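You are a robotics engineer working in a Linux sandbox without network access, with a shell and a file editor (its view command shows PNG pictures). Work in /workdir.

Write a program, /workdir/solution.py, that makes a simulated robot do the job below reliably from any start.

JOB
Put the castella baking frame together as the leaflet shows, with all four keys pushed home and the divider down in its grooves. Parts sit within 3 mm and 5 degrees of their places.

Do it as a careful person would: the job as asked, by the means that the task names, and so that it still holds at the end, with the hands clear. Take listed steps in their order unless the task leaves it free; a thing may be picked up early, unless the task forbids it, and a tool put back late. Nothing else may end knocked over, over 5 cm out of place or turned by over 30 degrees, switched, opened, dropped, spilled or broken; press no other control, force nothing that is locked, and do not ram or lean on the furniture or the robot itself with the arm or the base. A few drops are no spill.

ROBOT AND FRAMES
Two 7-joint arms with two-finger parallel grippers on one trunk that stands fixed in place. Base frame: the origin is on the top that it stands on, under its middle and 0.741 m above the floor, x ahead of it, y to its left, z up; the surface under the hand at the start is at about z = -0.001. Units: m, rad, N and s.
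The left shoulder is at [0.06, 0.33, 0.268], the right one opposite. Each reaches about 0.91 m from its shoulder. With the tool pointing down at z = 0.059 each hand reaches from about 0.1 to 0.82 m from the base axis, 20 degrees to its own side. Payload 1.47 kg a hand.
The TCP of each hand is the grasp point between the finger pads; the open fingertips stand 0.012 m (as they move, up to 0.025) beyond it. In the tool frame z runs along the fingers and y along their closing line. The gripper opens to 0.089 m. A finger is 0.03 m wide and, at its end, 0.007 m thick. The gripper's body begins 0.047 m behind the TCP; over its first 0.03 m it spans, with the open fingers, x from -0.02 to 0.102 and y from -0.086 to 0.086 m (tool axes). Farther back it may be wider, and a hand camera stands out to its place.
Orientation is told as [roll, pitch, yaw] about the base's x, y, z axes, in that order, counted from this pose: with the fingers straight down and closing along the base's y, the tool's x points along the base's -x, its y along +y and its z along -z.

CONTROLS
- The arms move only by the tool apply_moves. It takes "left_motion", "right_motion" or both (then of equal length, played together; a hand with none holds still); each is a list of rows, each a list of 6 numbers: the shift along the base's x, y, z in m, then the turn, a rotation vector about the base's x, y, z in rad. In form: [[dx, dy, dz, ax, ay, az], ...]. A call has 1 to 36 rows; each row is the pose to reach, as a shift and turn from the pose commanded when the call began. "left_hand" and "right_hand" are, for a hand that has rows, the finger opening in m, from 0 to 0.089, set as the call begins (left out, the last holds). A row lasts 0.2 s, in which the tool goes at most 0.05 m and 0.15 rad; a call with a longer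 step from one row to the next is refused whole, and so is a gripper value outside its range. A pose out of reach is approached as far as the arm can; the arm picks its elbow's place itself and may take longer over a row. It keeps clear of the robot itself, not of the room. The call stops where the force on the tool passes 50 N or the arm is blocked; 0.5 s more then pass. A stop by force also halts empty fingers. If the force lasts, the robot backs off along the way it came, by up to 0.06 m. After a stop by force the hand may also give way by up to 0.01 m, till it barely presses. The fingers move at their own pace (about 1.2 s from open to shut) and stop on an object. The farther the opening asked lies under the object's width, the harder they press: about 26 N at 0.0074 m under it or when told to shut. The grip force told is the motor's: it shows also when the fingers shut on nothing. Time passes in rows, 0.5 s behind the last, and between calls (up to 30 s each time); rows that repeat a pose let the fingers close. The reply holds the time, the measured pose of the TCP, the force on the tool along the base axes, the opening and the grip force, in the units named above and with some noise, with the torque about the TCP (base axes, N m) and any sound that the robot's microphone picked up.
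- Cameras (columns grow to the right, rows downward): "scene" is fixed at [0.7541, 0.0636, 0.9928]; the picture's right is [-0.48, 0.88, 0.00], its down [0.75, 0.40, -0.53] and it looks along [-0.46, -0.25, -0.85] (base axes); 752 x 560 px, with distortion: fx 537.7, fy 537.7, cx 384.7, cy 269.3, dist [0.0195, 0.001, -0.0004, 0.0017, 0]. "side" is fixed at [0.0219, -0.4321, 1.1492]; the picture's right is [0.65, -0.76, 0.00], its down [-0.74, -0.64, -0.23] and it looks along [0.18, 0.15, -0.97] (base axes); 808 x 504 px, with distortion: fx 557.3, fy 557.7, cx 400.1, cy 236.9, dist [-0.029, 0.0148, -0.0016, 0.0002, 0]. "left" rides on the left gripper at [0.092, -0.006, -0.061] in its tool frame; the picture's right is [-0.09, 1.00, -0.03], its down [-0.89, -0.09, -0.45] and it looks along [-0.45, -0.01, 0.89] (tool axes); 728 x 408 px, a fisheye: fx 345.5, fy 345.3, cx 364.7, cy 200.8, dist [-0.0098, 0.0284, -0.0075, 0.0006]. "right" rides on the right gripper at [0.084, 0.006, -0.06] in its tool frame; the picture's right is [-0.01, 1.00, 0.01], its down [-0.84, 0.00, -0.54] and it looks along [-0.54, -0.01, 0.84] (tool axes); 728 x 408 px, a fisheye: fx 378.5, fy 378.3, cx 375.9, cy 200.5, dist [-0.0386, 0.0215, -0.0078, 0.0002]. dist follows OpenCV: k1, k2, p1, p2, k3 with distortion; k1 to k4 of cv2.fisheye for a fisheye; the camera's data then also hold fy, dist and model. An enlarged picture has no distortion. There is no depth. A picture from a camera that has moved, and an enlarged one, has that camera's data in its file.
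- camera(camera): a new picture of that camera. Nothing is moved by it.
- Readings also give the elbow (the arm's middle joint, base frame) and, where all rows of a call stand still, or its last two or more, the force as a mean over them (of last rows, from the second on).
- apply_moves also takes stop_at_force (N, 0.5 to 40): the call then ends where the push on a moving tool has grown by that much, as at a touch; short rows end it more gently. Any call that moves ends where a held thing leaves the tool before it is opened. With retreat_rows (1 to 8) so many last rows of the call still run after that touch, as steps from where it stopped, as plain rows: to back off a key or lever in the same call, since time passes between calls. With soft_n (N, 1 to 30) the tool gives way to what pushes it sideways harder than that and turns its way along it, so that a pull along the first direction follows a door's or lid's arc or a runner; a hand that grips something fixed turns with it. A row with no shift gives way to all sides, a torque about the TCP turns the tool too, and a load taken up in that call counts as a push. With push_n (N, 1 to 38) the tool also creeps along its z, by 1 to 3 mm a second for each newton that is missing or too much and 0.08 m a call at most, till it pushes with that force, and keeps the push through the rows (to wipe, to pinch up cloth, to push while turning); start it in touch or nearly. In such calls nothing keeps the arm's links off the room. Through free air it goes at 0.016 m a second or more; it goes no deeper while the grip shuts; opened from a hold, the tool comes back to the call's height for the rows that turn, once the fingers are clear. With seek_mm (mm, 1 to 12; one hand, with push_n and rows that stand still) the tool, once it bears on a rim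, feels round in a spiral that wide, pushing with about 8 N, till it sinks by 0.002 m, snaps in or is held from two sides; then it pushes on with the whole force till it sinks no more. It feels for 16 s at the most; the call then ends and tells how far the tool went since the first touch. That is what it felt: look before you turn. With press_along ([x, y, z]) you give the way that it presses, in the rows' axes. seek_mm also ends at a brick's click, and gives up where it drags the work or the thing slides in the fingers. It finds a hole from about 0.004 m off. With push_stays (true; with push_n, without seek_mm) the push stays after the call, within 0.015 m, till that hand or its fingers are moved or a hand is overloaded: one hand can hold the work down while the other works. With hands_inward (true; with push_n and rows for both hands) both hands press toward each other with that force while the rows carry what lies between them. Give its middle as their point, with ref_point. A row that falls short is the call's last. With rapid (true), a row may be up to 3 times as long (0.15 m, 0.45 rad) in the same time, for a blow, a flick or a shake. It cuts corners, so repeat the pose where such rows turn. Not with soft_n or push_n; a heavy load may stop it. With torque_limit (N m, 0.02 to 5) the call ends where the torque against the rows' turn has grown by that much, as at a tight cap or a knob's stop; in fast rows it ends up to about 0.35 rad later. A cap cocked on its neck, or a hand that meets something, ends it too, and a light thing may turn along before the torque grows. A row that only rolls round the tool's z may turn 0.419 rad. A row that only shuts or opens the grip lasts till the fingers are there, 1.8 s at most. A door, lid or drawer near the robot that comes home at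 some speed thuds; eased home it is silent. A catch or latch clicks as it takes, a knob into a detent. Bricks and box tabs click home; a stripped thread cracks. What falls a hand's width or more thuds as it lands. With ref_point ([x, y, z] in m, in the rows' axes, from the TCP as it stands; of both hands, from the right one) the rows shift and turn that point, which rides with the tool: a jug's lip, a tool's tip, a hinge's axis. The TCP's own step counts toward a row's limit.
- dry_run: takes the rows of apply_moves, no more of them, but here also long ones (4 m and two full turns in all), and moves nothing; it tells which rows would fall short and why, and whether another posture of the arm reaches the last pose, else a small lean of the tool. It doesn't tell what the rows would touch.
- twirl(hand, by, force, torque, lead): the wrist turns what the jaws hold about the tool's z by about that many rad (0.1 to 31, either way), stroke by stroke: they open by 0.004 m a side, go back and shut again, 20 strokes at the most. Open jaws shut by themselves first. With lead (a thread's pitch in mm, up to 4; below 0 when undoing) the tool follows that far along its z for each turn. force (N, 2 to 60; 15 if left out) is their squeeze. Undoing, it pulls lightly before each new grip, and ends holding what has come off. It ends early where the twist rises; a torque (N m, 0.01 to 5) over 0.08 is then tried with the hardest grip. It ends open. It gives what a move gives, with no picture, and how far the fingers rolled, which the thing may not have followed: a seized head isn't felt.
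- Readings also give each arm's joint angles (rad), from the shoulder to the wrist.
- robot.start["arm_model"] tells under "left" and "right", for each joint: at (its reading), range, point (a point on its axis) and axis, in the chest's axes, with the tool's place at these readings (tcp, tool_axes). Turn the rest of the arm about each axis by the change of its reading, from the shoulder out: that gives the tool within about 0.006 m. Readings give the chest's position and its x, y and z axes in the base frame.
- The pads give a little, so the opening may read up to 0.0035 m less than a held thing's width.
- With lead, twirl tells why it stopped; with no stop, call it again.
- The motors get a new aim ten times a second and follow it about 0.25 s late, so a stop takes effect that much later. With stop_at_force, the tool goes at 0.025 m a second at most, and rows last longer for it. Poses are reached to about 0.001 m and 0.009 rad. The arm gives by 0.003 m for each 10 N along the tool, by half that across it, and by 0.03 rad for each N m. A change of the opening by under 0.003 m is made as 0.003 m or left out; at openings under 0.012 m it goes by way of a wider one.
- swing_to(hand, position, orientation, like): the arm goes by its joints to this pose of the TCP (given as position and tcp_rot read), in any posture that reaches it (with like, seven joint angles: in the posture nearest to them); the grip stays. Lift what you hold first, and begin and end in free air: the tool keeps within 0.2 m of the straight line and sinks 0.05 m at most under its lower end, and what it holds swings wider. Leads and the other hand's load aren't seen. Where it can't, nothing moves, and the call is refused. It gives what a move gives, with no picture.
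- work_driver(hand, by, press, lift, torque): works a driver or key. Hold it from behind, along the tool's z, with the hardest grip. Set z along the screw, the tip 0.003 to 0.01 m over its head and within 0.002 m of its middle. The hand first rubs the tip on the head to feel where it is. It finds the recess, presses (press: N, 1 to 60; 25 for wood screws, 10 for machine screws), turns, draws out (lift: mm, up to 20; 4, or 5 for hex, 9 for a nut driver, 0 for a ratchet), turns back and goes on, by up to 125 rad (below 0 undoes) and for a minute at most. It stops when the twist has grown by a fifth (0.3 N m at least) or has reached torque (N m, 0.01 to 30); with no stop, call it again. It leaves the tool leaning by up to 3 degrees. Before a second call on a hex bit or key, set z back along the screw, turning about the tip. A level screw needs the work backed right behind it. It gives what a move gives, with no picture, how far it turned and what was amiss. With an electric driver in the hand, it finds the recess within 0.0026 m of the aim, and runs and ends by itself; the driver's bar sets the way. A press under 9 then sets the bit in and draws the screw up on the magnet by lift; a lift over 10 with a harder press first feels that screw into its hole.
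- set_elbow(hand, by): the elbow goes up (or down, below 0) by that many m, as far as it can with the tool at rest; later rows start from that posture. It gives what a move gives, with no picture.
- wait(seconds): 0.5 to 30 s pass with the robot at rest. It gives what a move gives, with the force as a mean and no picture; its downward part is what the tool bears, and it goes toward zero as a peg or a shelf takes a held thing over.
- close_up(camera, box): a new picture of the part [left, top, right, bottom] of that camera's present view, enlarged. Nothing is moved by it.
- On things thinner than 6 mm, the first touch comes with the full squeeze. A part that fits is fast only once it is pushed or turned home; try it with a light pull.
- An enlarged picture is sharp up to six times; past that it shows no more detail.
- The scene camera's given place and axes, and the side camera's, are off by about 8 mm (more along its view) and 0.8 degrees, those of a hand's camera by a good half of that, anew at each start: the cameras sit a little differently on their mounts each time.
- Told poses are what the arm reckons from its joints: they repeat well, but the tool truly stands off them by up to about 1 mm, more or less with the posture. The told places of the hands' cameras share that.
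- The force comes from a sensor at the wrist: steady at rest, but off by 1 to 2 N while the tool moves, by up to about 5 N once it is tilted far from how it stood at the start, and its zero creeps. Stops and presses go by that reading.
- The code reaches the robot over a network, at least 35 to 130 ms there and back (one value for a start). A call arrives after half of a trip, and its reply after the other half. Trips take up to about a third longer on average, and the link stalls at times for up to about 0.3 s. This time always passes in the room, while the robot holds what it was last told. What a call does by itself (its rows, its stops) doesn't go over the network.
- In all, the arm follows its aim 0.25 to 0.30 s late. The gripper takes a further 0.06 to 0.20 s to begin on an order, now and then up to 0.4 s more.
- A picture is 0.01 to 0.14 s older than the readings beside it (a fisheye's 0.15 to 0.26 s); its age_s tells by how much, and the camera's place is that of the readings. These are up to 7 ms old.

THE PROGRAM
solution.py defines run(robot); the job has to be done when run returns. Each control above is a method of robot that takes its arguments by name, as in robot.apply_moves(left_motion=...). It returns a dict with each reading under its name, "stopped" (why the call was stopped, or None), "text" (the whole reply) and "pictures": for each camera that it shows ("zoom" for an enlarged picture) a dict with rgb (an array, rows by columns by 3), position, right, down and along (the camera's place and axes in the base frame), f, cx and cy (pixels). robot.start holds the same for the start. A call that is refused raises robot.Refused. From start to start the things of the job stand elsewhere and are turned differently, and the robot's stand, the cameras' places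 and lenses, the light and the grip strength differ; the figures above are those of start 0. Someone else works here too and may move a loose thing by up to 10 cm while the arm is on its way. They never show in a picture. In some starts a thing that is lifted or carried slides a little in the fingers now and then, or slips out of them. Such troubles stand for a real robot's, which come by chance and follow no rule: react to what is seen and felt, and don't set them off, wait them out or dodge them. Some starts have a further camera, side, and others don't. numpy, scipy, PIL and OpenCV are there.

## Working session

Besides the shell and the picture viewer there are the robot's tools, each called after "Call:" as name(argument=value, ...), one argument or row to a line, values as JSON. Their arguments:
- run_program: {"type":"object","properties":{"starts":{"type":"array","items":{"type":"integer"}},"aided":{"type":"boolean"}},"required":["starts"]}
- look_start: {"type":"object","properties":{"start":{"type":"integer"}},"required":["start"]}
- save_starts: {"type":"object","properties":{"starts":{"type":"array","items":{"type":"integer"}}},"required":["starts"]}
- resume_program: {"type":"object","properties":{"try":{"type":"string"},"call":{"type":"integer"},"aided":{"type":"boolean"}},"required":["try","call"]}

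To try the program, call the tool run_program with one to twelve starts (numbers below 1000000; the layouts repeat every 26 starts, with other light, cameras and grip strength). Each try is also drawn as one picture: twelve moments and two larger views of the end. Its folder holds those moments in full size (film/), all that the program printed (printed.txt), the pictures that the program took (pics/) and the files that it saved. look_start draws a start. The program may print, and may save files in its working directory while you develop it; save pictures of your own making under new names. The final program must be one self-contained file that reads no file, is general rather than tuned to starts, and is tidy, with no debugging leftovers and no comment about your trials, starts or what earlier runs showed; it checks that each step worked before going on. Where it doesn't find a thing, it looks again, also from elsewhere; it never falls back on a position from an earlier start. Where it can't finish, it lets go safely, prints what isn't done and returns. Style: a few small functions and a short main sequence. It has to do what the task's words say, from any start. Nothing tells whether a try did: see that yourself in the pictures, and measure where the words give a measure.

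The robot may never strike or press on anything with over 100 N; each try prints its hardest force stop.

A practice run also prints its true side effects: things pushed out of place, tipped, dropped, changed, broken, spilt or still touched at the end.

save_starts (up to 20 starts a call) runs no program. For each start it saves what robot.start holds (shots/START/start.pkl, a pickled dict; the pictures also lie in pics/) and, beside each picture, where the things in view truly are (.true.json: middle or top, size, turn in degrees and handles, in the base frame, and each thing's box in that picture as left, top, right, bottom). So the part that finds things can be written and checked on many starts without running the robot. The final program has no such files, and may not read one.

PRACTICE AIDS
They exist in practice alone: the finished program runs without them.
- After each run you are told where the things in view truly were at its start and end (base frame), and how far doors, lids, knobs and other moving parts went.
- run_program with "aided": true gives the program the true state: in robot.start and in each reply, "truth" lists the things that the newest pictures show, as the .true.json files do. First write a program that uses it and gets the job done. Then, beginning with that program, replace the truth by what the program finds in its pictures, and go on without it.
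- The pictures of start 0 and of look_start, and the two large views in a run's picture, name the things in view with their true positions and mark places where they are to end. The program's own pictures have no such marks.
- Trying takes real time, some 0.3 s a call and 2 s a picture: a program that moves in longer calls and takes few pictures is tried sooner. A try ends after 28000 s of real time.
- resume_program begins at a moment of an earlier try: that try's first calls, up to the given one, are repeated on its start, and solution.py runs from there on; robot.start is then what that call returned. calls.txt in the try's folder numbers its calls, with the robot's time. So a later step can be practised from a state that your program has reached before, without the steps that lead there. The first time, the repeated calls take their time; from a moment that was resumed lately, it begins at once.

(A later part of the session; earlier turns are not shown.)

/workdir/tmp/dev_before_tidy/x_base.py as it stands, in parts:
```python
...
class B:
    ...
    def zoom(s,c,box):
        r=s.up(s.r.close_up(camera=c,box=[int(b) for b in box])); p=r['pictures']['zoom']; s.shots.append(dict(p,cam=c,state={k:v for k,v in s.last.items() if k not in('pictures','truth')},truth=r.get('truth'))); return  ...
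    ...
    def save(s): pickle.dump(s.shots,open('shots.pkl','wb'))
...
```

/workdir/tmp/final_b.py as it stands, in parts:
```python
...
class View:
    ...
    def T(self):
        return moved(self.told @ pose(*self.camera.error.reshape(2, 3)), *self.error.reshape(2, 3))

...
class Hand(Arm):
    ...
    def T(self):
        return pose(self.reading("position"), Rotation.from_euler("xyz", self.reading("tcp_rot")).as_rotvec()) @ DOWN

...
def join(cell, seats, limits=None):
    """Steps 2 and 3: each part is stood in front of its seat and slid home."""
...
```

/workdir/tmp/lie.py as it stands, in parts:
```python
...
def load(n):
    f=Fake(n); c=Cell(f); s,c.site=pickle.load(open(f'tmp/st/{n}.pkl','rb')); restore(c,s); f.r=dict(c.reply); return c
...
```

```bash
cd /workdir && cat > tmp/tilts.py <<'E'
import pickle,glob,os,sys
for f in sorted(glob.glob('runs/*/log.pkl')):
    d=os.path.dirname(f)
    if 'slipped' not in open(d+'/printed.txt').read(): continue
    try: start,log=pickle.load(open(f,'rb'))
    except Exception as e: print(d,'ERR',e); continue
    tr=[e for e in log if e[2]]
    if not tr: print(d,'unaided'); continue
    seen={}
    for e in tr:
        for t in e[2]:
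            if t['name'] in ('long frame side','short frame end','loaf divider') and t.get('tilt',0)>45:
                seen.setdefault((t['name'][-7:],round(t['tilt']/45)*45),[]).append(e[0])
    print(d,{k:(v[0],v[-1]) for k,v in seen.items()},'last',tr[-1][0],flush=True)
E
timeout 550 python3 tmp/tilts.py; df -h . | tail -1; ls runs/*/pics/*zoom.png | head -40
```

```text
runs/015_start0 {} last 308
runs/016_start3 {} last 638
runs/018_start8 {('ame end', 90): (185, 257), ('divider', 90): (185, 479), ('divider', 45): (232, 257), ('ame end', 135): (264, 267), ('ame end', 180): (278, 479)} last 479
runs/018_start9 {} last 563
runs/021_start11 {} last 353
runs/021_start9 {} last 392
runs/024_start0 {('me side', 90): (62, 87), ('me side', 135): (94, 98), ('me side', 180): (110, 380)} last 380
runs/024_start12 {('ame end', 90): (72, 185), ('divider', 90): (72, 563), ('ame end', 135): (192, 195), ('ame end', 180): (206, 664)} last 664
runs/024_start13 {('ame end', 90): (120, 146), ('ame end', 135): (153, 156), ('ame end', 180): (168, 370)} last 370
runs/024_start15 {('ame end', 90): (118, 142), ('ame end', 135): (151, 153), ('ame end', 180): (164, 456)} last 456
runs/026_start24 {} last 352
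runs/026_start8 {('ame end', 90): (140, 384), ('divider', 45): (140, 195), ('divider', 90): (205, 872), ('ame end', 135): (234, 394), ('ame end', 180): (405, 872)} last 872
runs/027_start27 {} last 428
runs/029_start50 {} last 337
runs/029_start58 {('me side', 90): (194, 480)} last 480
runs/033_start29 {('ame end', 90): (76, 102), ('ame end', 135): (109, 113), ('ame end', 180): (124, 407)} last 407
runs/033_start36 {('ame end', 90): (146, 173)} last 396
runs/033_start45 {} last 361
runs/033_start58 {} last 350
runs/034_start37 {('me side', 90): (148, 171), ('me side', 135): (180, 183), ('me side', 180): (194, 531)} last 531
runs/034_start48 {('me side', 90): (110, 303), ('me side', 135): (310, 314), ('me side', 180): (325, 584)} last 584
runs/034_start49 {} last 407
runs/037_start203 {} last 333
runs/037_start205 {} last 374
runs/037_start37 {} last 422
runs/037_start48 {('me side', 90): (65, 158)} last 485
runs/038_start208 {} last 366
runs/038_start215 {('ame end', 90): (590, 632), ('ame end', 135): (639, 642), ('ame end', 180): (652, 912)} last 912
runs/038_start217 {} last 433
runs/039_start215 {} last 361
runs/039_start225 {} last 386
runs/041_start219 {('ame end', 90): (75, 157), ('ame end', 135): (164, 166), ('ame end', 180): (177, 391)} last 391
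runs/041_start302 {} last 470
runs/041_start303 {} last 335
/dev/vda        252G   20G   62G  25% /
runs/003_start1/pics/002_zoom.png
runs/003_start1/pics/003_zoom.png
runs/003_start1/pics/004_zoom.png
runs/003_start1/pics/005_zoom.png
runs/003_start1/pics/006_zoom.png
runs/004_start19/pics/004_zoom.png
runs/004_start19/pics/005_zoom.png
runs/004_start19/pics/009_zoom.png
runs/004_start19/pics/010_zoom.png
runs/004_start19/pics/013_zoom.png
runs/004_start19/pics/014_zoom.png
runs/004_start19/pics/018_zoom.png
runs/004_start19/pics/019_zoom.png
runs/004_start19/pics/022_zoom.png
runs/004_start19/pics/023_zoom.png
runs/004_start19/pics/026_zoom.png
runs/004_start19/pics/034_zoom.png
runs/004_start19/pics/039_zoom.png
runs/004_start19/pics/042_zoom.png
runs/004_start19/pics/043_zoom.png
runs/004_start19/pics/046_zoom.png
runs/007_start19/pics/214_zoom.png
runs/008_start19/pics/137_zoom.png
runs/008_start19/pics/147_zoom.png
runs/008_start19/pics/176_zoom.png
runs/008_start19/pics/177_zoom.png
runs/008_start19/pics/179_zoom.png
runs/008_start19/pics/180_zoom.png
runs/040_start223/pics/141_zoom.png
runs/044_start304/pics/231_zoom.png
runs/044_start304/pics/234_zoom.png
runs/044_start304/pics/237_zoom.png
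runs/045_start304/pics/239_zoom.png
runs/045_start304/pics/242_zoom.png
runs/045_start304/pics/245_zoom.png
```

```bash
cd /workdir && python3 -c "
from PIL import Image
import glob
fs=sorted(glob.glob('runs/004_start19/pics/*zoom.png'))[:12]
W=Image.new('RGB',(1600,1200))
for i,f in enumerate(fs):
    im=Image.open(f); im.thumbnail((533,300)); W.paste(im,(533*(i%3),300*(i//3)))
W.save('tmp/z.png')
"
```

```text
(no output)
```

View /workdir/tmp/z.png

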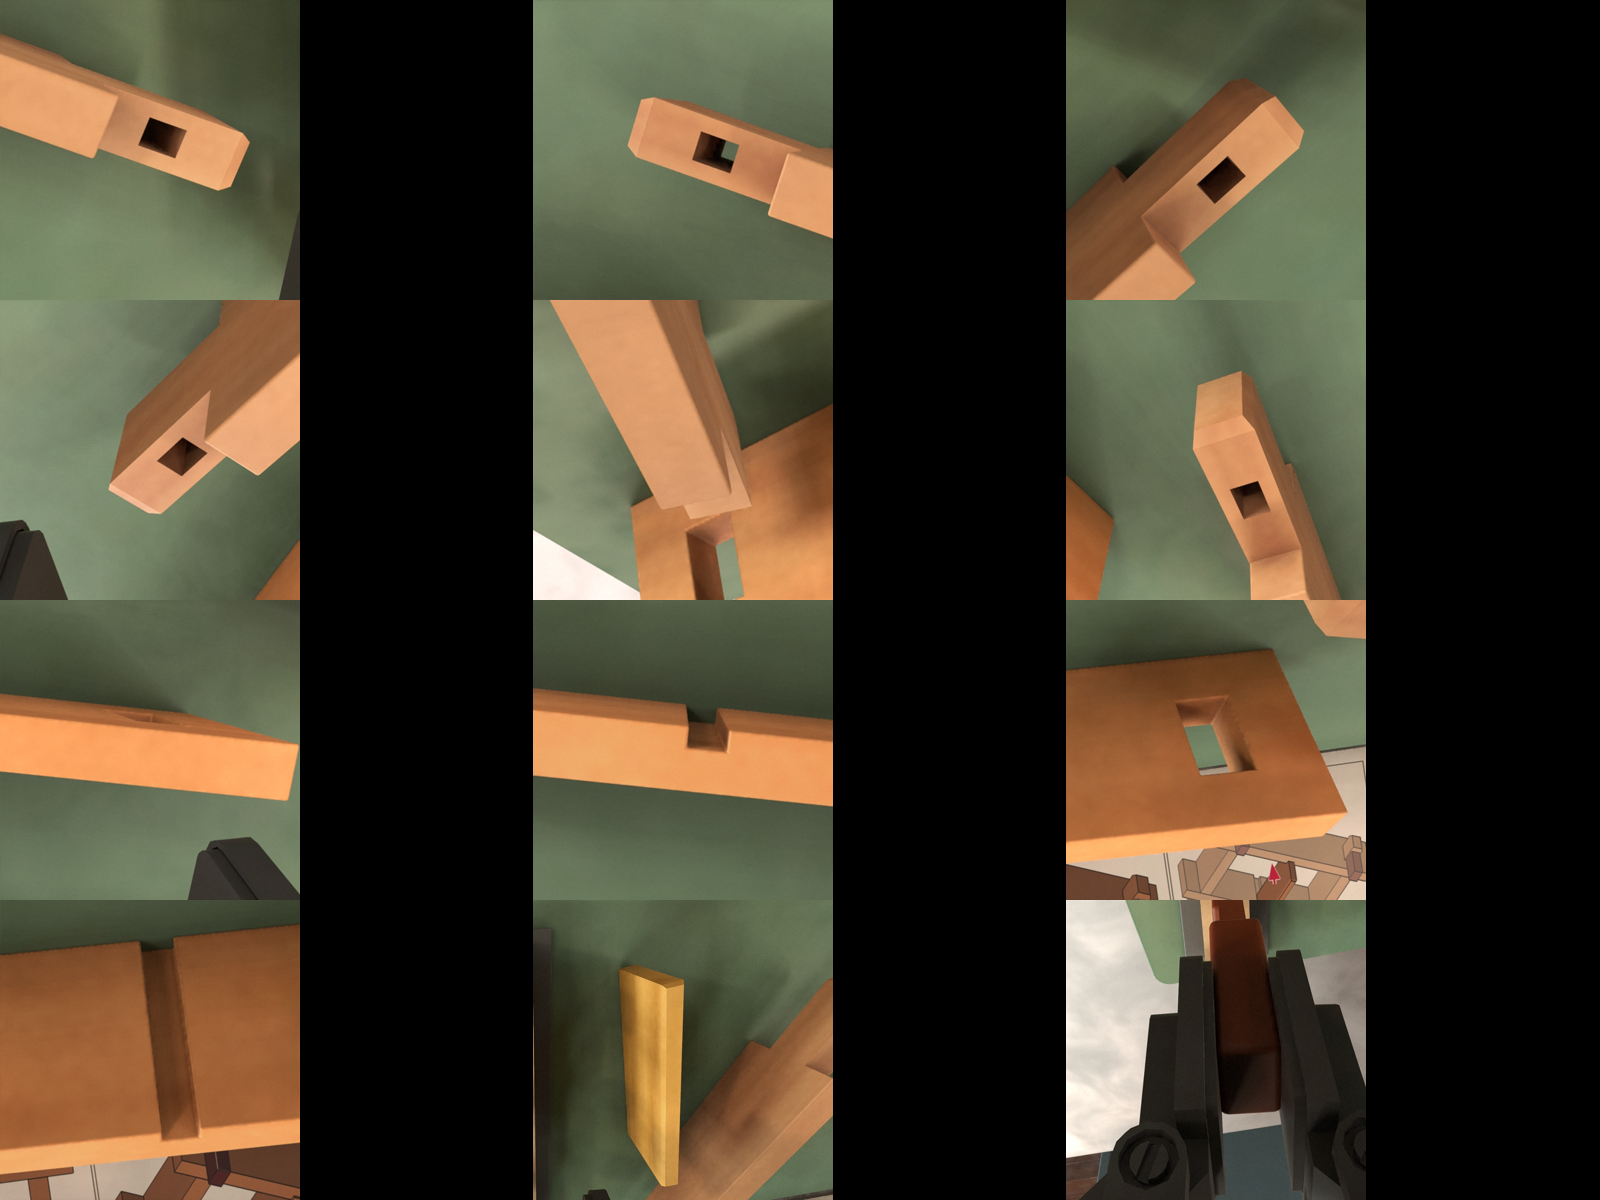

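```bash
cd /workdir && cat tmp/rp.py tmp/ed.py dev/build.sh dev/final.sh tmp/all.sh; cat > tmp/falls.py <<'E'
import pickle,glob,os,sys,numpy as np
np.set_printoptions(precision=2,suppress=True,linewidth=200)
out={}
for d in '018_start8 024_start0 024_start12 024_start13 024_start15 026_start8 029_start58 033_start29 033_start36 034_start37 034_start48 037_start48 038_start215 041_start219'.split():
    start,log=pickle.load(open(f'runs/{d}/log.pkl','rb'))
    out[d]=[(c,list(p),tr,st) for c,p,tr,st in log]
pickle.dump(out,open('tmp/falls.pkl','wb'))
E
python3 tmp/falls.py; ls -la tmp/falls.pkl
```

```text
"""replay of logged pictures with the present code"""
import sys,pickle,time,subprocess,types,os,glob; sys.path[:0]=['tmp']
src=subprocess.run("cat dev/p[0-9]_*.py dev/dbg.py | grep -v '^from p[0-9]_'",shell=True,capture_output=True,text=True).stdout
fn=f'/tmp/sol_{os.getpid()}.py'; open(fn,'w').write(src)
S=types.ModuleType('S'); exec(compile(src,fn,'exec'),S.__dict__); globals().update({k:v for k,v in S.__dict__.items() if not k.startswith('__')})
class R: pass
class Log:
    def __init__(s,run):
        s.r=R(); s.r.start,s.log=pickle.load(open(glob.glob(f'runs/{run}/log.pkl')[0],'rb')); s.cell=Cell(s.r)
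    def at(s,k):
        """state as it was when picture k (from 1) was taken"""
        DBG['calls'],pics,DBG['truth'],st=s.log[k-1]; restore(s.cell,pickle.loads(pickle.dumps(st))); (n,p),=pics.items()
        s.r.camera=s.r.close_up=lambda **k:dict(pictures=pics)
        s.hand=next((h for h in s.cell.hands if h.name==n),None)
        return s.cell.view(n,p)
def show(cell,v,k=2,parts=None,crop=True,pad=15,dots=True):
    im=cv2.resize(v.lens['rgb'][...,::-1].copy(),None,fx=k,fy=k,interpolation=cv2.INTER_CUBIC); S=cell.solid(cell.parts); Q=[]
    for p in parts or cell.parts:
        P=apply(p.T,p.shape.points*cell.scale); q=(v.project(P[v.sees(P,S)])[0]+.5)*k-.5; Q+=list(q)
        for x in q if dots else (): cv2.circle(im,tuple((x*16).round().astype(int)),16,(255,255,0),-1,cv2.LINE_AA,4)
    if crop and len(Q):
        a=(np.min(Q,0)-pad*k).clip(0).astype(int); b=(np.max(Q,0)+pad*k).astype(int); im=im[a[1]:b[1],a[0]:b[0]]
    return im
def sheet(ims,n=3,W=500,H=400,out='tmp/a.jpg'):
    c=np.zeros((H*((len(ims)+n-1)//n),W*n,3),np.uint8)
    for i,im in enumerate(ims):
        f=min(W/im.shape[1],H/im.shape[0]); im=cv2.resize(im,(int(im.shape[1]*f),int(im.shape[0]*f)),interpolation=cv2.INTER_AREA if f<1 else cv2.INTER_CUBIC)
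        c[i//n*H:i//n*H+im.shape[0],i%n*W:i%n*W+im.shape[1]]=im
    cv2.imwrite(out,c)
import re
def sub(f,a,b,n=1):
    s=open(f).read(); assert s.count(a)>=1,(f,a); assert n==0 or s.count(a)==n,(f,a,s.count(a)); open(f,'w').write(s.replace(a,b))
def fn(f,name,text):
    """replace a top-level def/class, or a method given as Class.method"""
    L=open(f).read().split('\n'); i=0; ind=''
    for part in name.split('.'):
        if i: ind='    '
        i=next(k for k in range(i,len(L)) if re.match(rf'{ind}(def|class) {part}\b',L[k]))
    j=i+1
    while j<len(L) and (not L[j].strip() or L[j].startswith(ind+' ')): j+=1
    while not L[j-1].strip(): j-=1
    if not text:
        while j<len(L) and not L[j].strip(): j+=1
    open(f,'w').write('\n'.join(L[:i]+(text.strip('\n').split('\n') if text else [])+L[j:]).rstrip('\n')+'\n')
P1,P2,P3,P4,P5,P6=['dev/'+n for n in('p1_geometry.py','p2_views.py','p3_robot.py','p4_vision.py','p5_handling.py','p6_assembly.py')]
#!/bin/bash
# usage: build.sh [extra files]  -> solution.py
cd /workdir; cat dev/p[0-9]_*.py "$@" | grep -v '^from p[0-9]_' > solution.py
#!/bin/bash
# the finished program: no notes, no development wrapper
cd /workdir; cat dev/p[0-9]_*.py | grep -v -E '^from p[0-9]_|^ *(note|record)\(|# debug$' > ${1:-solution.py}
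python -m py_compile ${1:-solution.py} && grep -n -E 'note|record|debug|truth|true_error|traceback|DBG' ${1:-solution.py}; wc -l ${1:-solution.py}; rm -rf __pycache__
export OMP_NUM_THREADS=1; P=${1:-tmp/fake.py}
python $P 0 2 4 6 8 10 12 14 16 18 20 22 24 > tmp/f1.txt 2>&1 & python $P 1 3 5 7 9 11 13 15 17 19 21 23 25 > tmp/f2.txt 2>&1; wait
cat tmp/f1.txt tmp/f2.txt | awk '!/ ok / || /False/' | cut -c1-260; echo ok: $(cat tmp/f1.txt tmp/f2.txt | grep -c ' ok ')
-rw-r--r-- 1 agent agent 14714173 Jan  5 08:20 tmp/falls.pkl
```

```bash
cd /workdir && cat > tmp/falls2.py <<'E'
import pickle,numpy as np
np.set_printoptions(precision=2,suppress=True,linewidth=220)
N={'long side':'long frame side','short end':'short frame end','divider':'loaf divider'}
for d,log in pickle.load(open('tmp/falls.pkl','rb')).items():
    print('==',d); last={}
    for c,p,tr,st in log:
        for n in N:
            Ts=[T for m,T,r in st['parts'] if m==n]
            ts=[(t['centre'],t['yaw'],t['tilt']) for t in tr if t['name']==N[n] and t.get('tilt',0)>25 and t['tilt']<170]
            odd=any(abs(T[2,2])<.9 for T in Ts) or ts
            key=str([(T[:3,3]*100).round() for T in Ts])
            if (odd or last.get((n,'odd'))) and last.get(n)!=key:
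                print(' ',c,n,' | '.join(f"{(T[:3,3]*1000).round()} x{T[:3,0]} z{T[:3,2]}" for T in Ts),'TRUE',ts); last[n]=key
            last[n,'odd']=odd
E
python3 tmp/falls2.py > tmp/o.txt; wc tmp/o.txt; awk '/^==/{n=0} n++<5' tmp/o.txt | cut -c1-230 | sed 's/  */ /g'
```

```text
  139  3529 19058 tmp/o.txt
== 018_start8
 185 short end [366. -68. 122.] x[-0.15 -0.99 -0. ] z[-0. -0. 1.] | [585. -30. 41.] x[-0.13 -0.99 0. ] z[0. 0. 1.] TRUE [([0.334, -0.05, 0.013], -177.0, 90)]
 185 divider [292. -74. 41.] x[-0.13 -0.99 0. ] z[0. 0. 1.] TRUE [([0.248, -0.078, 0.024], 85.0, 90)]
 209 short end [585. -29. 41.] x[-0.13 -0.99 0. ] z[0. 0. 1.] | [334. -50. 14.] x[0.06 1. 0. ] z[-1. 0.06 0. ] TRUE [([0.334, -0.05, 0.013], -177.0, 90)]
 209 divider [248. -78. 25.] x[-0.09 -0.97 -0.23] z[ 1. -0.09 -0.02] TRUE [([0.248, -0.078, 0.024], 85.0, 90)]
== 024_start0
 62 long side [ 353. -108. 44.] x[ 1. -0.08 0. ] z[0. 0. 1.] | [391. -13. 74.] x[ 0.97 -0.25 -0. ] z[0. 0. 1.] TRUE [([0.386, -0.01, 0.019], -31.0, 90)]
 87 long side [ 353. -109. 44.] x[ 1. -0.08 0. ] z[0. 0. 1.] | [386. -11. 19.] x[ 0.86 -0.52 0. ] z[-0.52 -0.86 0. ] TRUE [([0.386, -0.01, 0.019], -31.0, 90)]
 94 long side [ 353. -109. 44.] x[ 1. -0.08 0. ] z[0. 0. 1.] | [375. 155. 76.] x[-0.96 -0.28 0. ] z[-0.2 0.68 -0.71] TRUE [([0.375, 0.155, 0.076], -164.0, 135)]
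 98 long side [ 353. -109. 44.] x[ 1. -0.08 0. ] z[0. 0. 1.] | [375. 155. 76.] x[-0.96 -0.28 0. ] z[-0.2 0.68 -0.71] TRUE [([0.375, 0.155, 0.076], -164.0, 135)]
== 024_start12
 72 short end [314. -42. 145.] x[ 0.33 -0.94 0. ] z[-0. 0. 1.] | [677. 27. 45.] x[-0.31 -0.95 0. ] z[0. 0. 1.] TRUE [([0.264, -0.056, 0.03], -159.0, 85)]
 72 divider [264. -24. 45.] x[ 0.36 -0.93 0. ] z[0. 0. 1.] TRUE [([0.229, -0.038, 0.019], 22.0, 85)]
 95 short end [677. 27. 45.] x[-0.31 -0.95 0. ] z[0. 0. 1.] | [265. -56. 30.] x[-0.42 0.91 0. ] z[ 0.9 0.42 -0.09] TRUE [([0.264, -0.056, 0.03], -159.0, 85)]
 95 divider [225. -38. 17.] x[ 0.43 -0.9 0. ] z[0.9 0.43 0. ] TRUE [([0.229, -0.038, 0.019], 22.0, 85)]
== 024_start13
 120 short end [338. 22. 42.] x[-0.23 0.97 0. ] z[0. 0. 1.] | [529. 138. 72.] x[-0.23 0.97 0. ] z[ 0. -0. 1.] TRUE [([0.483, 0.123, 0.014], 58.0, 90)]
 146 short end [339. 21. 42.] x[-0.23 0.97 0. ] z[0. 0. 1.] | [483. 124. 14.] x[ 0.22 -0.98 0. ] z[-0.98 -0.22 0. ] TRUE [([0.483, 0.123, 0.014], 58.0, 90)]
 153 short end [339. 21. 42.] x[-0.23 0.97 0. ] z[0. 0. 1.] | [563. 136. 116.] x[-0.97 -0.23 -0. ] z[-0.17 0.69 -0.71] TRUE [([0.565, 0.134, 0.113], -73.0, 135)]
 156 short end [339. 21. 42.] x[-0.23 0.97 0. ] z[0. 0. 1.] | [564. 134. 113.] x[-0.96 -0.26 -0.03] z[-0.17 0.69 -0.71] TRUE [([0.565, 0.134, 0.113], -73.0, 135)]
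== 024_start15
 118 short end [701. 33. 120.] x[-0. 1. 0.] z[-0. -0. 1.] | [483. 144. 41.] x[0.99 0.11 0. ] z[0. 0. 1.] TRUE [([0.66, 0.063, 0.013], -138.0, 90)]
 142 short end [483. 144. 41.] x[0.99 0.11 0. ] z[0. 0. 1.] | [660. 63. 13.] x[0.15 0.99 0. ] z[-0.99 0.15 0. ] TRUE [([0.66, 0.063, 0.013], -138.0, 90)]
 151 short end [483. 144. 41.] x[0.99 0.11 0. ] z[0. 0. 1.] | [611. 60. 76.] x[ 0.97 -0.23 0. ] z[ 0.16 0.68 -0.71] TRUE [([0.611, 0.06, 0.075], 77.0, 135)]
 164 short end [483. 144. 41.] x[0.99 0.11 0. ] z[0. 0. 1.] | [576. -62. 70.] x[-0.99 -0.11 0. ] z[-0. 0. -1.] TRUE []
== 026_start8
 140 short end [362. -84. 141.] x[-0.13 0.99 0. ] z[-0. -0. 1.] | [584. -29. 41.] x[-0.14 -0.99 0. ] z[0. 0. 1.] TRUE [([0.326, -0.091, 0.013], -47.0, 90)]
 140 divider [292. -74. 41.] x[-0.14 -0.99 0. ] z[0. 0. 1.] TRUE [([0.25, -0.07, 0.025], 156.0, 66)]
 163 short end [584. -29. 41.] x[-0.14 -0.99 0. ] z[0. 0. 1.] | [326. -91. 13.] x[0.2 0.98 0. ] z[ 0.98 -0.2 0. ] TRUE [([0.326, -0.091, 0.013], -47.0, 90)]
 163 divider [251. -71. 28.] x[0.31 0.95 0.04] z[ 0.84 -0.26 -0.48] TRUE [([0.25, -0.07, 0.025], 156.0, 66)]
== 029_start58
 194 long side [451. 32. 42.] x[0.97 0.26 0. ] z[0. 0. 1.] | [234. 199. 201.] x[-0.76 -0.65 0.03] z[ 0.09 -0.07 0.99] TRUE [([0.139, 0.207, 0.014], -147.0, 90)]
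 223 long side [451. 32. 42.] x[0.97 0.26 0. ] z[0. 0. 1.] | [212. 99. 16.] x[-0.84 -0.55 0. ] z[ 0.55 -0.84 0. ] TRUE [([0.14, 0.204, 0.014], -147.0, 90)]
 243 long side [451. 32. 42.] x[0.97 0.26 0. ] z[0. 0. 1.] | [223. 104. 16.] x[-0.84 -0.55 0. ] z[-0.55 0.84 0. ] TRUE [([0.141, 0.202, 0.014], -147.0, 90)]
 263 long side [451. 32. 42.] x[0.97 0.26 0. ] z[0. 0. 1.] | [241. 119. 16.] x[-0.84 -0.55 0. ] z[-0.55 0.84 0. ] TRUE [([0.144, 0.2, 0.014], -146.0, 90)]
== 033_start29
 76 short end [310. 389. 40.] x[0.95 0.31 0. ] z[0. 0. 1.] | [473. 2. 153.] x[-0.17 0.99 0. ] z[0. 0. 1.] TRUE [([0.431, -0.007, 0.015], -18.0, 90)]
 102 short end [310. 389. 40.] x[0.95 0.31 0. ] z[0. 0. 1.] | [430. -7. 15.] x[ 0.08 -1. -0. ] z[ 1. 0.08 -0. ] TRUE [([0.431, -0.007, 0.015], -18.0, 90)]
 109 short end [310. 389. 40.] x[0.95 0.31 0. ] z[0. 0. 1.] | [396. 58. 116.] x[-0.99 -0.11 -0. ] z[ 0.07 -0.7 0.71] TRUE [([0.395, 0.058, 0.116], 96.0, 135)]
 124 short end [310. 389. 40.] x[0.95 0.31 0. ] z[0. 0. 1.] | [463. 40. 70.] x[ 0.11 -0.99 -0. ] z[0. 0. 1.] TRUE []
== 033_start36
 146 short end [ 384. -124. 121.] x[0.96 0.29 0. ] z[-0. -0. 1.] | [575. -5. 41.] x[-0.05 -1. 0. ] z[0. 0. 1.] TRUE [([0.358, -0.076, 0.014], 17.0, 90)]
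 173 short end [576. -6. 41.] x[-0.05 -1. 0. ] z[0. 0. 1.] | [358. -75. 14.] x[0.94 0.34 0. ] z[-0.34 0.94 -0. ] TRUE [([0.358, -0.076, 0.014], 17.0, 90)]
 180 short end [576. -6. 41.] x[-0.05 -1. 0. ] z[0. 0. 1.] | [391. -67. 116.] x[-1. 0.05 -0. ] z[-0.04 -0.71 0.71] TRUE [([0.392, -0.067, 0.116], -93.0, 45)]
 193 short end [576. -6. 41.] x[-0.05 -1. 0. ] z[0. 0. 1.] | [370. -63. 70.] x[-0.05 -1. 0. ] z[0. 0. 1.] TRUE []
== 034_start37
 148 long side [447. -82. 149.] x[-0.22 -0.97 -0. ] z[-0. -0. 1.] | [ 852. -242. 42.] x[-0.12 0.99 0. ] z[0. 0. 1.] TRUE [([0.461, -0.078, 0.015], -106.0, 90)]
 171 long side [ 853. -242. 42.] x[-0.12 0.99 0. ] z[0. 0. 1.] | [461. -78. 15.] x[ 0.28 0.96 -0. ] z[ 0.96 -0.28 0. ] TRUE [([0.461, -0.078, 0.015], -106.0, 90)]
 180 long side [ 853. -242. 42.] x[-0.12 0.99 0. ] z[0. 0. 1.] | [428. -65. 116.] x[0.18 0.98 0. ] z[ 0.69 -0.13 0.71] TRUE [([0.426, -0.066, 0.115], -101.0, 135)]
 194 long side [ 853. -242. 42.] x[-0.12 0.99 0. ] z[0. 0. 1.] | [400. -79. 72.] x[-0.18 -0.98 -0. ] z[-0. -0. 1.] TRUE []
== 034_start48
 110 long side [399. -36. 147.] x[-0.87 -0.49 -0. ] z[ 0. -0. 1.] | [414. 320. 46.] x[ 0.73 -0.69 0. ] z[0. 0. 1.] TRUE [([0.378, 0.004, 0.019], -151.0, 90)]
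 135 long side [414. 320. 46.] x[ 0.73 -0.69 0. ] z[0. 0. 1.] | [379. 4. 20.] x[-0.88 -0.48 -0. ] z[-0.48 0.88 0. ] TRUE [([0.378, 0.004, 0.019], -151.0, 90)]
 141 long side [414. 320. 46.] x[ 0.73 -0.69 0. ] z[0. 0. 1.] | [352. -10. 79.] x[-1. 0. 0.] z[0. 0.71 0.71] TRUE [([0.352, -0.007, 0.075], -177.0, 45)]
 154 long side [414. 320. 46.] x[ 0.73 -0.69 0. ] z[0. 0. 1.] | [262. 230. 50.] x[0.85 0.53 0. ] z[-0.53 0.85 0. ] TRUE [([0.261, 0.23, 0.049], -148.0, 90)]
== 037_start48
 65 long side [398. -37. 146.] x[-0.88 -0.48 0. ] z[0. 0. 1.] | [413. 321. 46.] x[ 0.73 -0.69 0. ] z[0. 0. 1.] TRUE [([0.378, 0.002, 0.019], -151.0, 90)]
 90 long side [414. 321. 46.] x[ 0.73 -0.69 0. ] z[0. 0. 1.] | [378. 2. 20.] x[-0.88 -0.48 -0. ] z[-0.48 0.88 0. ] TRUE [([0.378, 0.002, 0.019], -151.0, 90)]
 101 long side [414. 321. 46.] x[ 0.73 -0.69 0. ] z[0. 0. 1.] | [380. -2. 140.] x[-0.13 -0.99 0.01] z[-0.81 0.11 0.57] TRUE [([0.335, -0.02, 0.019], -79.0, 90)]
 126 long side [414. 321. 46.] x[ 0.73 -0.69 0. ] z[0. 0. 1.] | [335. -20. 20.] x[ 0.2 -0.98 -0. ] z[-0.98 -0.2 0. ] TRUE [([0.335, -0.02, 0.019], -79.0, 90)]
== 038_start215
 590 short end [ 276. -151. 36.] x[-0.28 -0.96 0. ] z[0. 0. 1.] | [507. -2. 125.] x[0.72 0.7 0. ] z[-0. -0. 1.] TRUE [([0.465, 0.03, 0.008], -103.0, 92)]
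 615 short end [ 276. -151. 36.] x[-0.28 -0.96 0. ] z[0. 0. 1.] | [466. 29. 9.] x[-0.61 -0.79 0.08] z[ 0.8 -0.61 0.04] TRUE [([0.465, 0.03, 0.008], -103.0, 92)]
 639 short end [ 276. -151. 36.] x[-0.28 -0.96 0. ] z[0. 0. 1.] | [ 430. -160. 116.] x[ 0.87 -0.48 -0. ] z[0.34 0.62 0.7 ] TRUE [([0.43, -0.157, 0.113], 56.0, 135)]
 642 short end [ 276. -151. 36.] x[-0.28 -0.96 0. ] z[0. 0. 1.] | [ 431. -157. 114.] x[ 0.85 -0.52 0.05] z[0.34 0.62 0.7 ] TRUE [([0.43, -0.157, 0.113], 56.0, 135)]
== 041_start219
 75 short end [ 320. -124. 42.] x[ 0.05 -1. 0. ] z[0. 0. 1.] | [547. -2. 121.] x[ 0.98 -0.18 0. ] z[-0. -0. 1.] TRUE [([0.566, 0.05, 0.011], -100.0, 101)]
 99 short end [ 320. -124. 42.] x[ 0.05 -1. 0. ] z[0. 0. 1.] | [566. 50. 11.] x[ 0.98 -0.21 0.01] z[-0.2 -0.96 0.19] TRUE [([0.566, 0.05, 0.011], -100.0, 101)]
 123 short end [ 568. -192. 73.] x[-0.18 -0.98 0. ] z[-0. 0. 1.] | [566. 50. 11.] x[ 0.98 -0.21 0.01] z[-0.2 -0.96 0.19] TRUE [([0.566, 0.05, 0.011], -100.0, 101)]
 131 short end [ 568. -192. 42.] x[-0.18 -0.98 0. ] z[0. 0. 1.] | [566. 50. 11.] x[ 0.98 -0.21 0.01] z[-0.2 -0.96 0.19] TRUE [([0.566, 0.05, 0.011], -100.0, 101)]
```

```bash
cd /workdir && cp -r dev tmp/dev_final_b && cat tmp/fake.py tmp/drop.py
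```

```text
"""kinematic stand-in: checks the planners only"""
import sys,pickle,time,subprocess,types,traceback; sys.path[:0]=['tmp']
import numpy as np
from lay import truth
src=subprocess.run("cat dev/p[0-9]_*.py dev/dbg.py | grep -v '^from p[0-9]_'",shell=True,capture_output=True,text=True).stdout
import os
fn=f'/tmp/sol_{os.getpid()}.py'; open(fn,'w').write(src)
S=types.ModuleType('S'); exec(compile(src,fn,'exec'),S.__dict__); globals().update({k:v for k,v in S.__dict__.items() if not k.startswith('__')})
class Fake:
    class Refused(Exception): pass
    def __init__(s,n):
        s.start=pickle.load(open(f'shots/{n}/start.pkl','rb')); s.r={k:v for k,v in s.start.items() if k!='pictures'}; s.r['stopped']=None; s.n=0
    def put(s,h,T):
        s.r[h.name+'_position']=place(T).tolist(); s.r[h.name+'_tcp_rot']=Rotation.from_matrix((T@DOWN)[:3,:3]).as_euler('xyz').tolist(); s.r[h.name+'_joint angles']=h.joints(T).tolist()
    def swing_to(s,hand,position,orientation,like):
        DBG['calls']+=1
        h=[h for h in DBG['cell'].hands if h.name==hand][0]
        s.put(h,pose(np.array(position),Rotation.from_euler('xyz',orientation).as_rotvec())@DOWN); return dict(s.r)
    def wait(s,**k): return dict(s.r)
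    def apply_moves(s,**k):
        DBG['calls']+=1; cell=DBG['cell']
        for h in cell.hands:
            if h.name+'_motion' in k:
                rows=np.array(k[h.name+'_motion']); d=np.diff(np.r_[np.zeros((1,6)),rows],axis=0)
                assert len(rows)<=36 and norm(d[:,:3],axis=1).max()<=.05 and norm(d[:,3:],axis=1).max()<=.15,'refused'
                T=moved(h.aim,rows[-1,:3],rows[-1,3:]); s.put(h,T)
                if not h.reaches(T,.25): print('   !! unreachable glide',h.name,h.joints(T))
                if h.name+'_hand' in k:
                    w=k[h.name+'_hand']
                    for p in cell.parts:
                        if p.shape is not HOLDER and (abs(apply(inv(p.T)@T,PAD+.024*Z)/cell.scale-p.shape.bulk[0,3])<p.shape.bulk[0,4]).all(1).any():
                            w=max(w,2*cell.scale*p.shape.bulk[0,4,abs(p.T[:3,:3].T@axis(T,1)).argmax()]-.002)
                    s.r[h.name+'_grip_width']=w
        return dict(s.r,stopped='touch' if k.get('stop_at_force')==3 else None)
def trial(n,quiet=True,tweak=None):
    DBG.update(calls=0,quiet=quiet); tr=truth(n%26) if n%26 not in(6,7) else pickle.load(open(__import__('glob').glob(f'runs/01[0-3]_start{n%26}/log.pkl')[-1],'rb'))[2]; count={}
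    def survey(cell):
        if cell.calibrated: return
        for h in cell.hands[::-1]: h.park()
        cell.scale=[max(t['size'])/.266 for t in tr if 'long' in t['name']][0]; b=[t for t in tr if 'board' in t['name']][0]; cell.level=b['foot_top_z'][1]
        B=pose([*b['centre'][:2],cell.level],Z*np.radians(b['yaw'])); S.find_board=lambda *a:(B,np.array(b['size'][:2])/2)
        cell.find_bench([cell.view(k,p) for k,p in cell.robot.start['pictures'].items()]); S.find_board=find_board
        cell.parts=[Part(SHAPES[t['name']],pose(t['centre'],Z*np.radians(t['yaw']+(0 if 'long' in t['name'] else 90))),'frame key'!=t['name']) for t in tr if t['name'] in SHAPES]
        for p in cell.parts:
            if p.resting: p.T=cell.settled(p.shape,p.T)
        assert len(cell.parts)==10,len(cell.parts)
        if tweak: tweak(cell)
        cell.calibrated=True
    def look(hand,parts,watched=None):
        count[watched]=count.get(watched,0)+1
    def carry_(*a): count['carry']=count.get('carry',0)+1; return set_down(*a)
    S.survey,S.look,S.set_down=survey,look,carry_; S.find_again=lambda *a:count.update(drag=count.get("drag",0)+1)
    t=time.time(); S.PATIENCE=3
    import io,contextlib; out=io.StringIO() if quiet else sys.stdout
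    try:
        with contextlib.redirect_stdout(out): S._run(Fake(n))
        res=out.getvalue() if quiet else ''; res='ok' if res.replace('Setback: fell.\n','')=='The frame is together.\n' else ('RECOVERED ' if 'together' in res else '')+' | '.join(dict.fromkeys(res.splitlines()[:-1]))
    except Setback as e: res='SETBACK '+str(e)+' | '+' > '.join(f.name for f in traceback.extract_tb(e.__traceback__)[2:])
    except Exception: res=traceback.format_exc()[-900:]
    print(n,res,'calls',DBG['calls'],count,'cpu %.0f'%(time.time()-t),flush=True)
if __name__=='__main__':
    for a in sys.argv[1:]:
        if a!='-v': trial(int(a),'-v' not in sys.argv)
"""fake runs in which one part topples where it is lifted"""
from fake import *
import fake
def topple(cell,part,rng):
    others=np.concatenate([cell.bulk(p for p in cell.parts if p is not part),cell.furniture,TRUNK,*(h.column for h in cell.hands)])
    for r in np.linspace(.04,.15,400):
        if part.shape is KEY:
            T=pose(place(part.T)+rng.uniform(-r,r,3),Z*rng.uniform(0,6.3))@LYING[rng.choice([0,1,0,1,3])]
            if T[2,0]<-.5: T=T@pose(turn=np.pi*Z)
        else:
            s=rng.choice([-1,1]); T=moved(part.T@pose(-s*.044*Y,s*X*np.pi/2),rng.uniform(-1,1,3)*(r-.03),Z*rng.normal(0,r*3))
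        T=cell.settled(part.shape,T)
        if gap(placed(T,part.shape.bulk,cell.scale),others)>0 and cell.on_board(place(T)[None],-.01 if part.shape is KEY else .01)[0]: return T
    return part.T
def go(n,shape,seed,quiet=True):
    rng=np.random.default_rng(seed+100*n); st=dict(k=rng.integers(4 if shape is KEY else 2 if shape is not DIVIDER else 1))
    def take_up_(part,*a):
        if part.shape is shape:
            st['k']-=1
            if st['k']==-1:
                part.T=topple(DBG['cell'],part,rng); os.makedirs('/tmp/fell',exist_ok=True); pickle.dump((state_of(DBG['cell']),DBG['cell'].site,DBG['cell'].parts.index(part)),open(f'/tmp/fell/{shape.name[0]}_{seed}_{n}.pkl','wb')); raise Setback('fell')
        return take_up(part,*a)
    S.take_up=take_up_; print(shape.name,seed,end=' '); trial(n,quiet)
if __name__=='__main__':
    shapes=eval(os.environ.get('SH','KEY')+',')
    for a in sys.argv[1:]:
        for sh in shapes:
            if a!='-v': go(int(a),sh,int(os.environ.get('SEED',0)),'-v' not in sys.argv)
```

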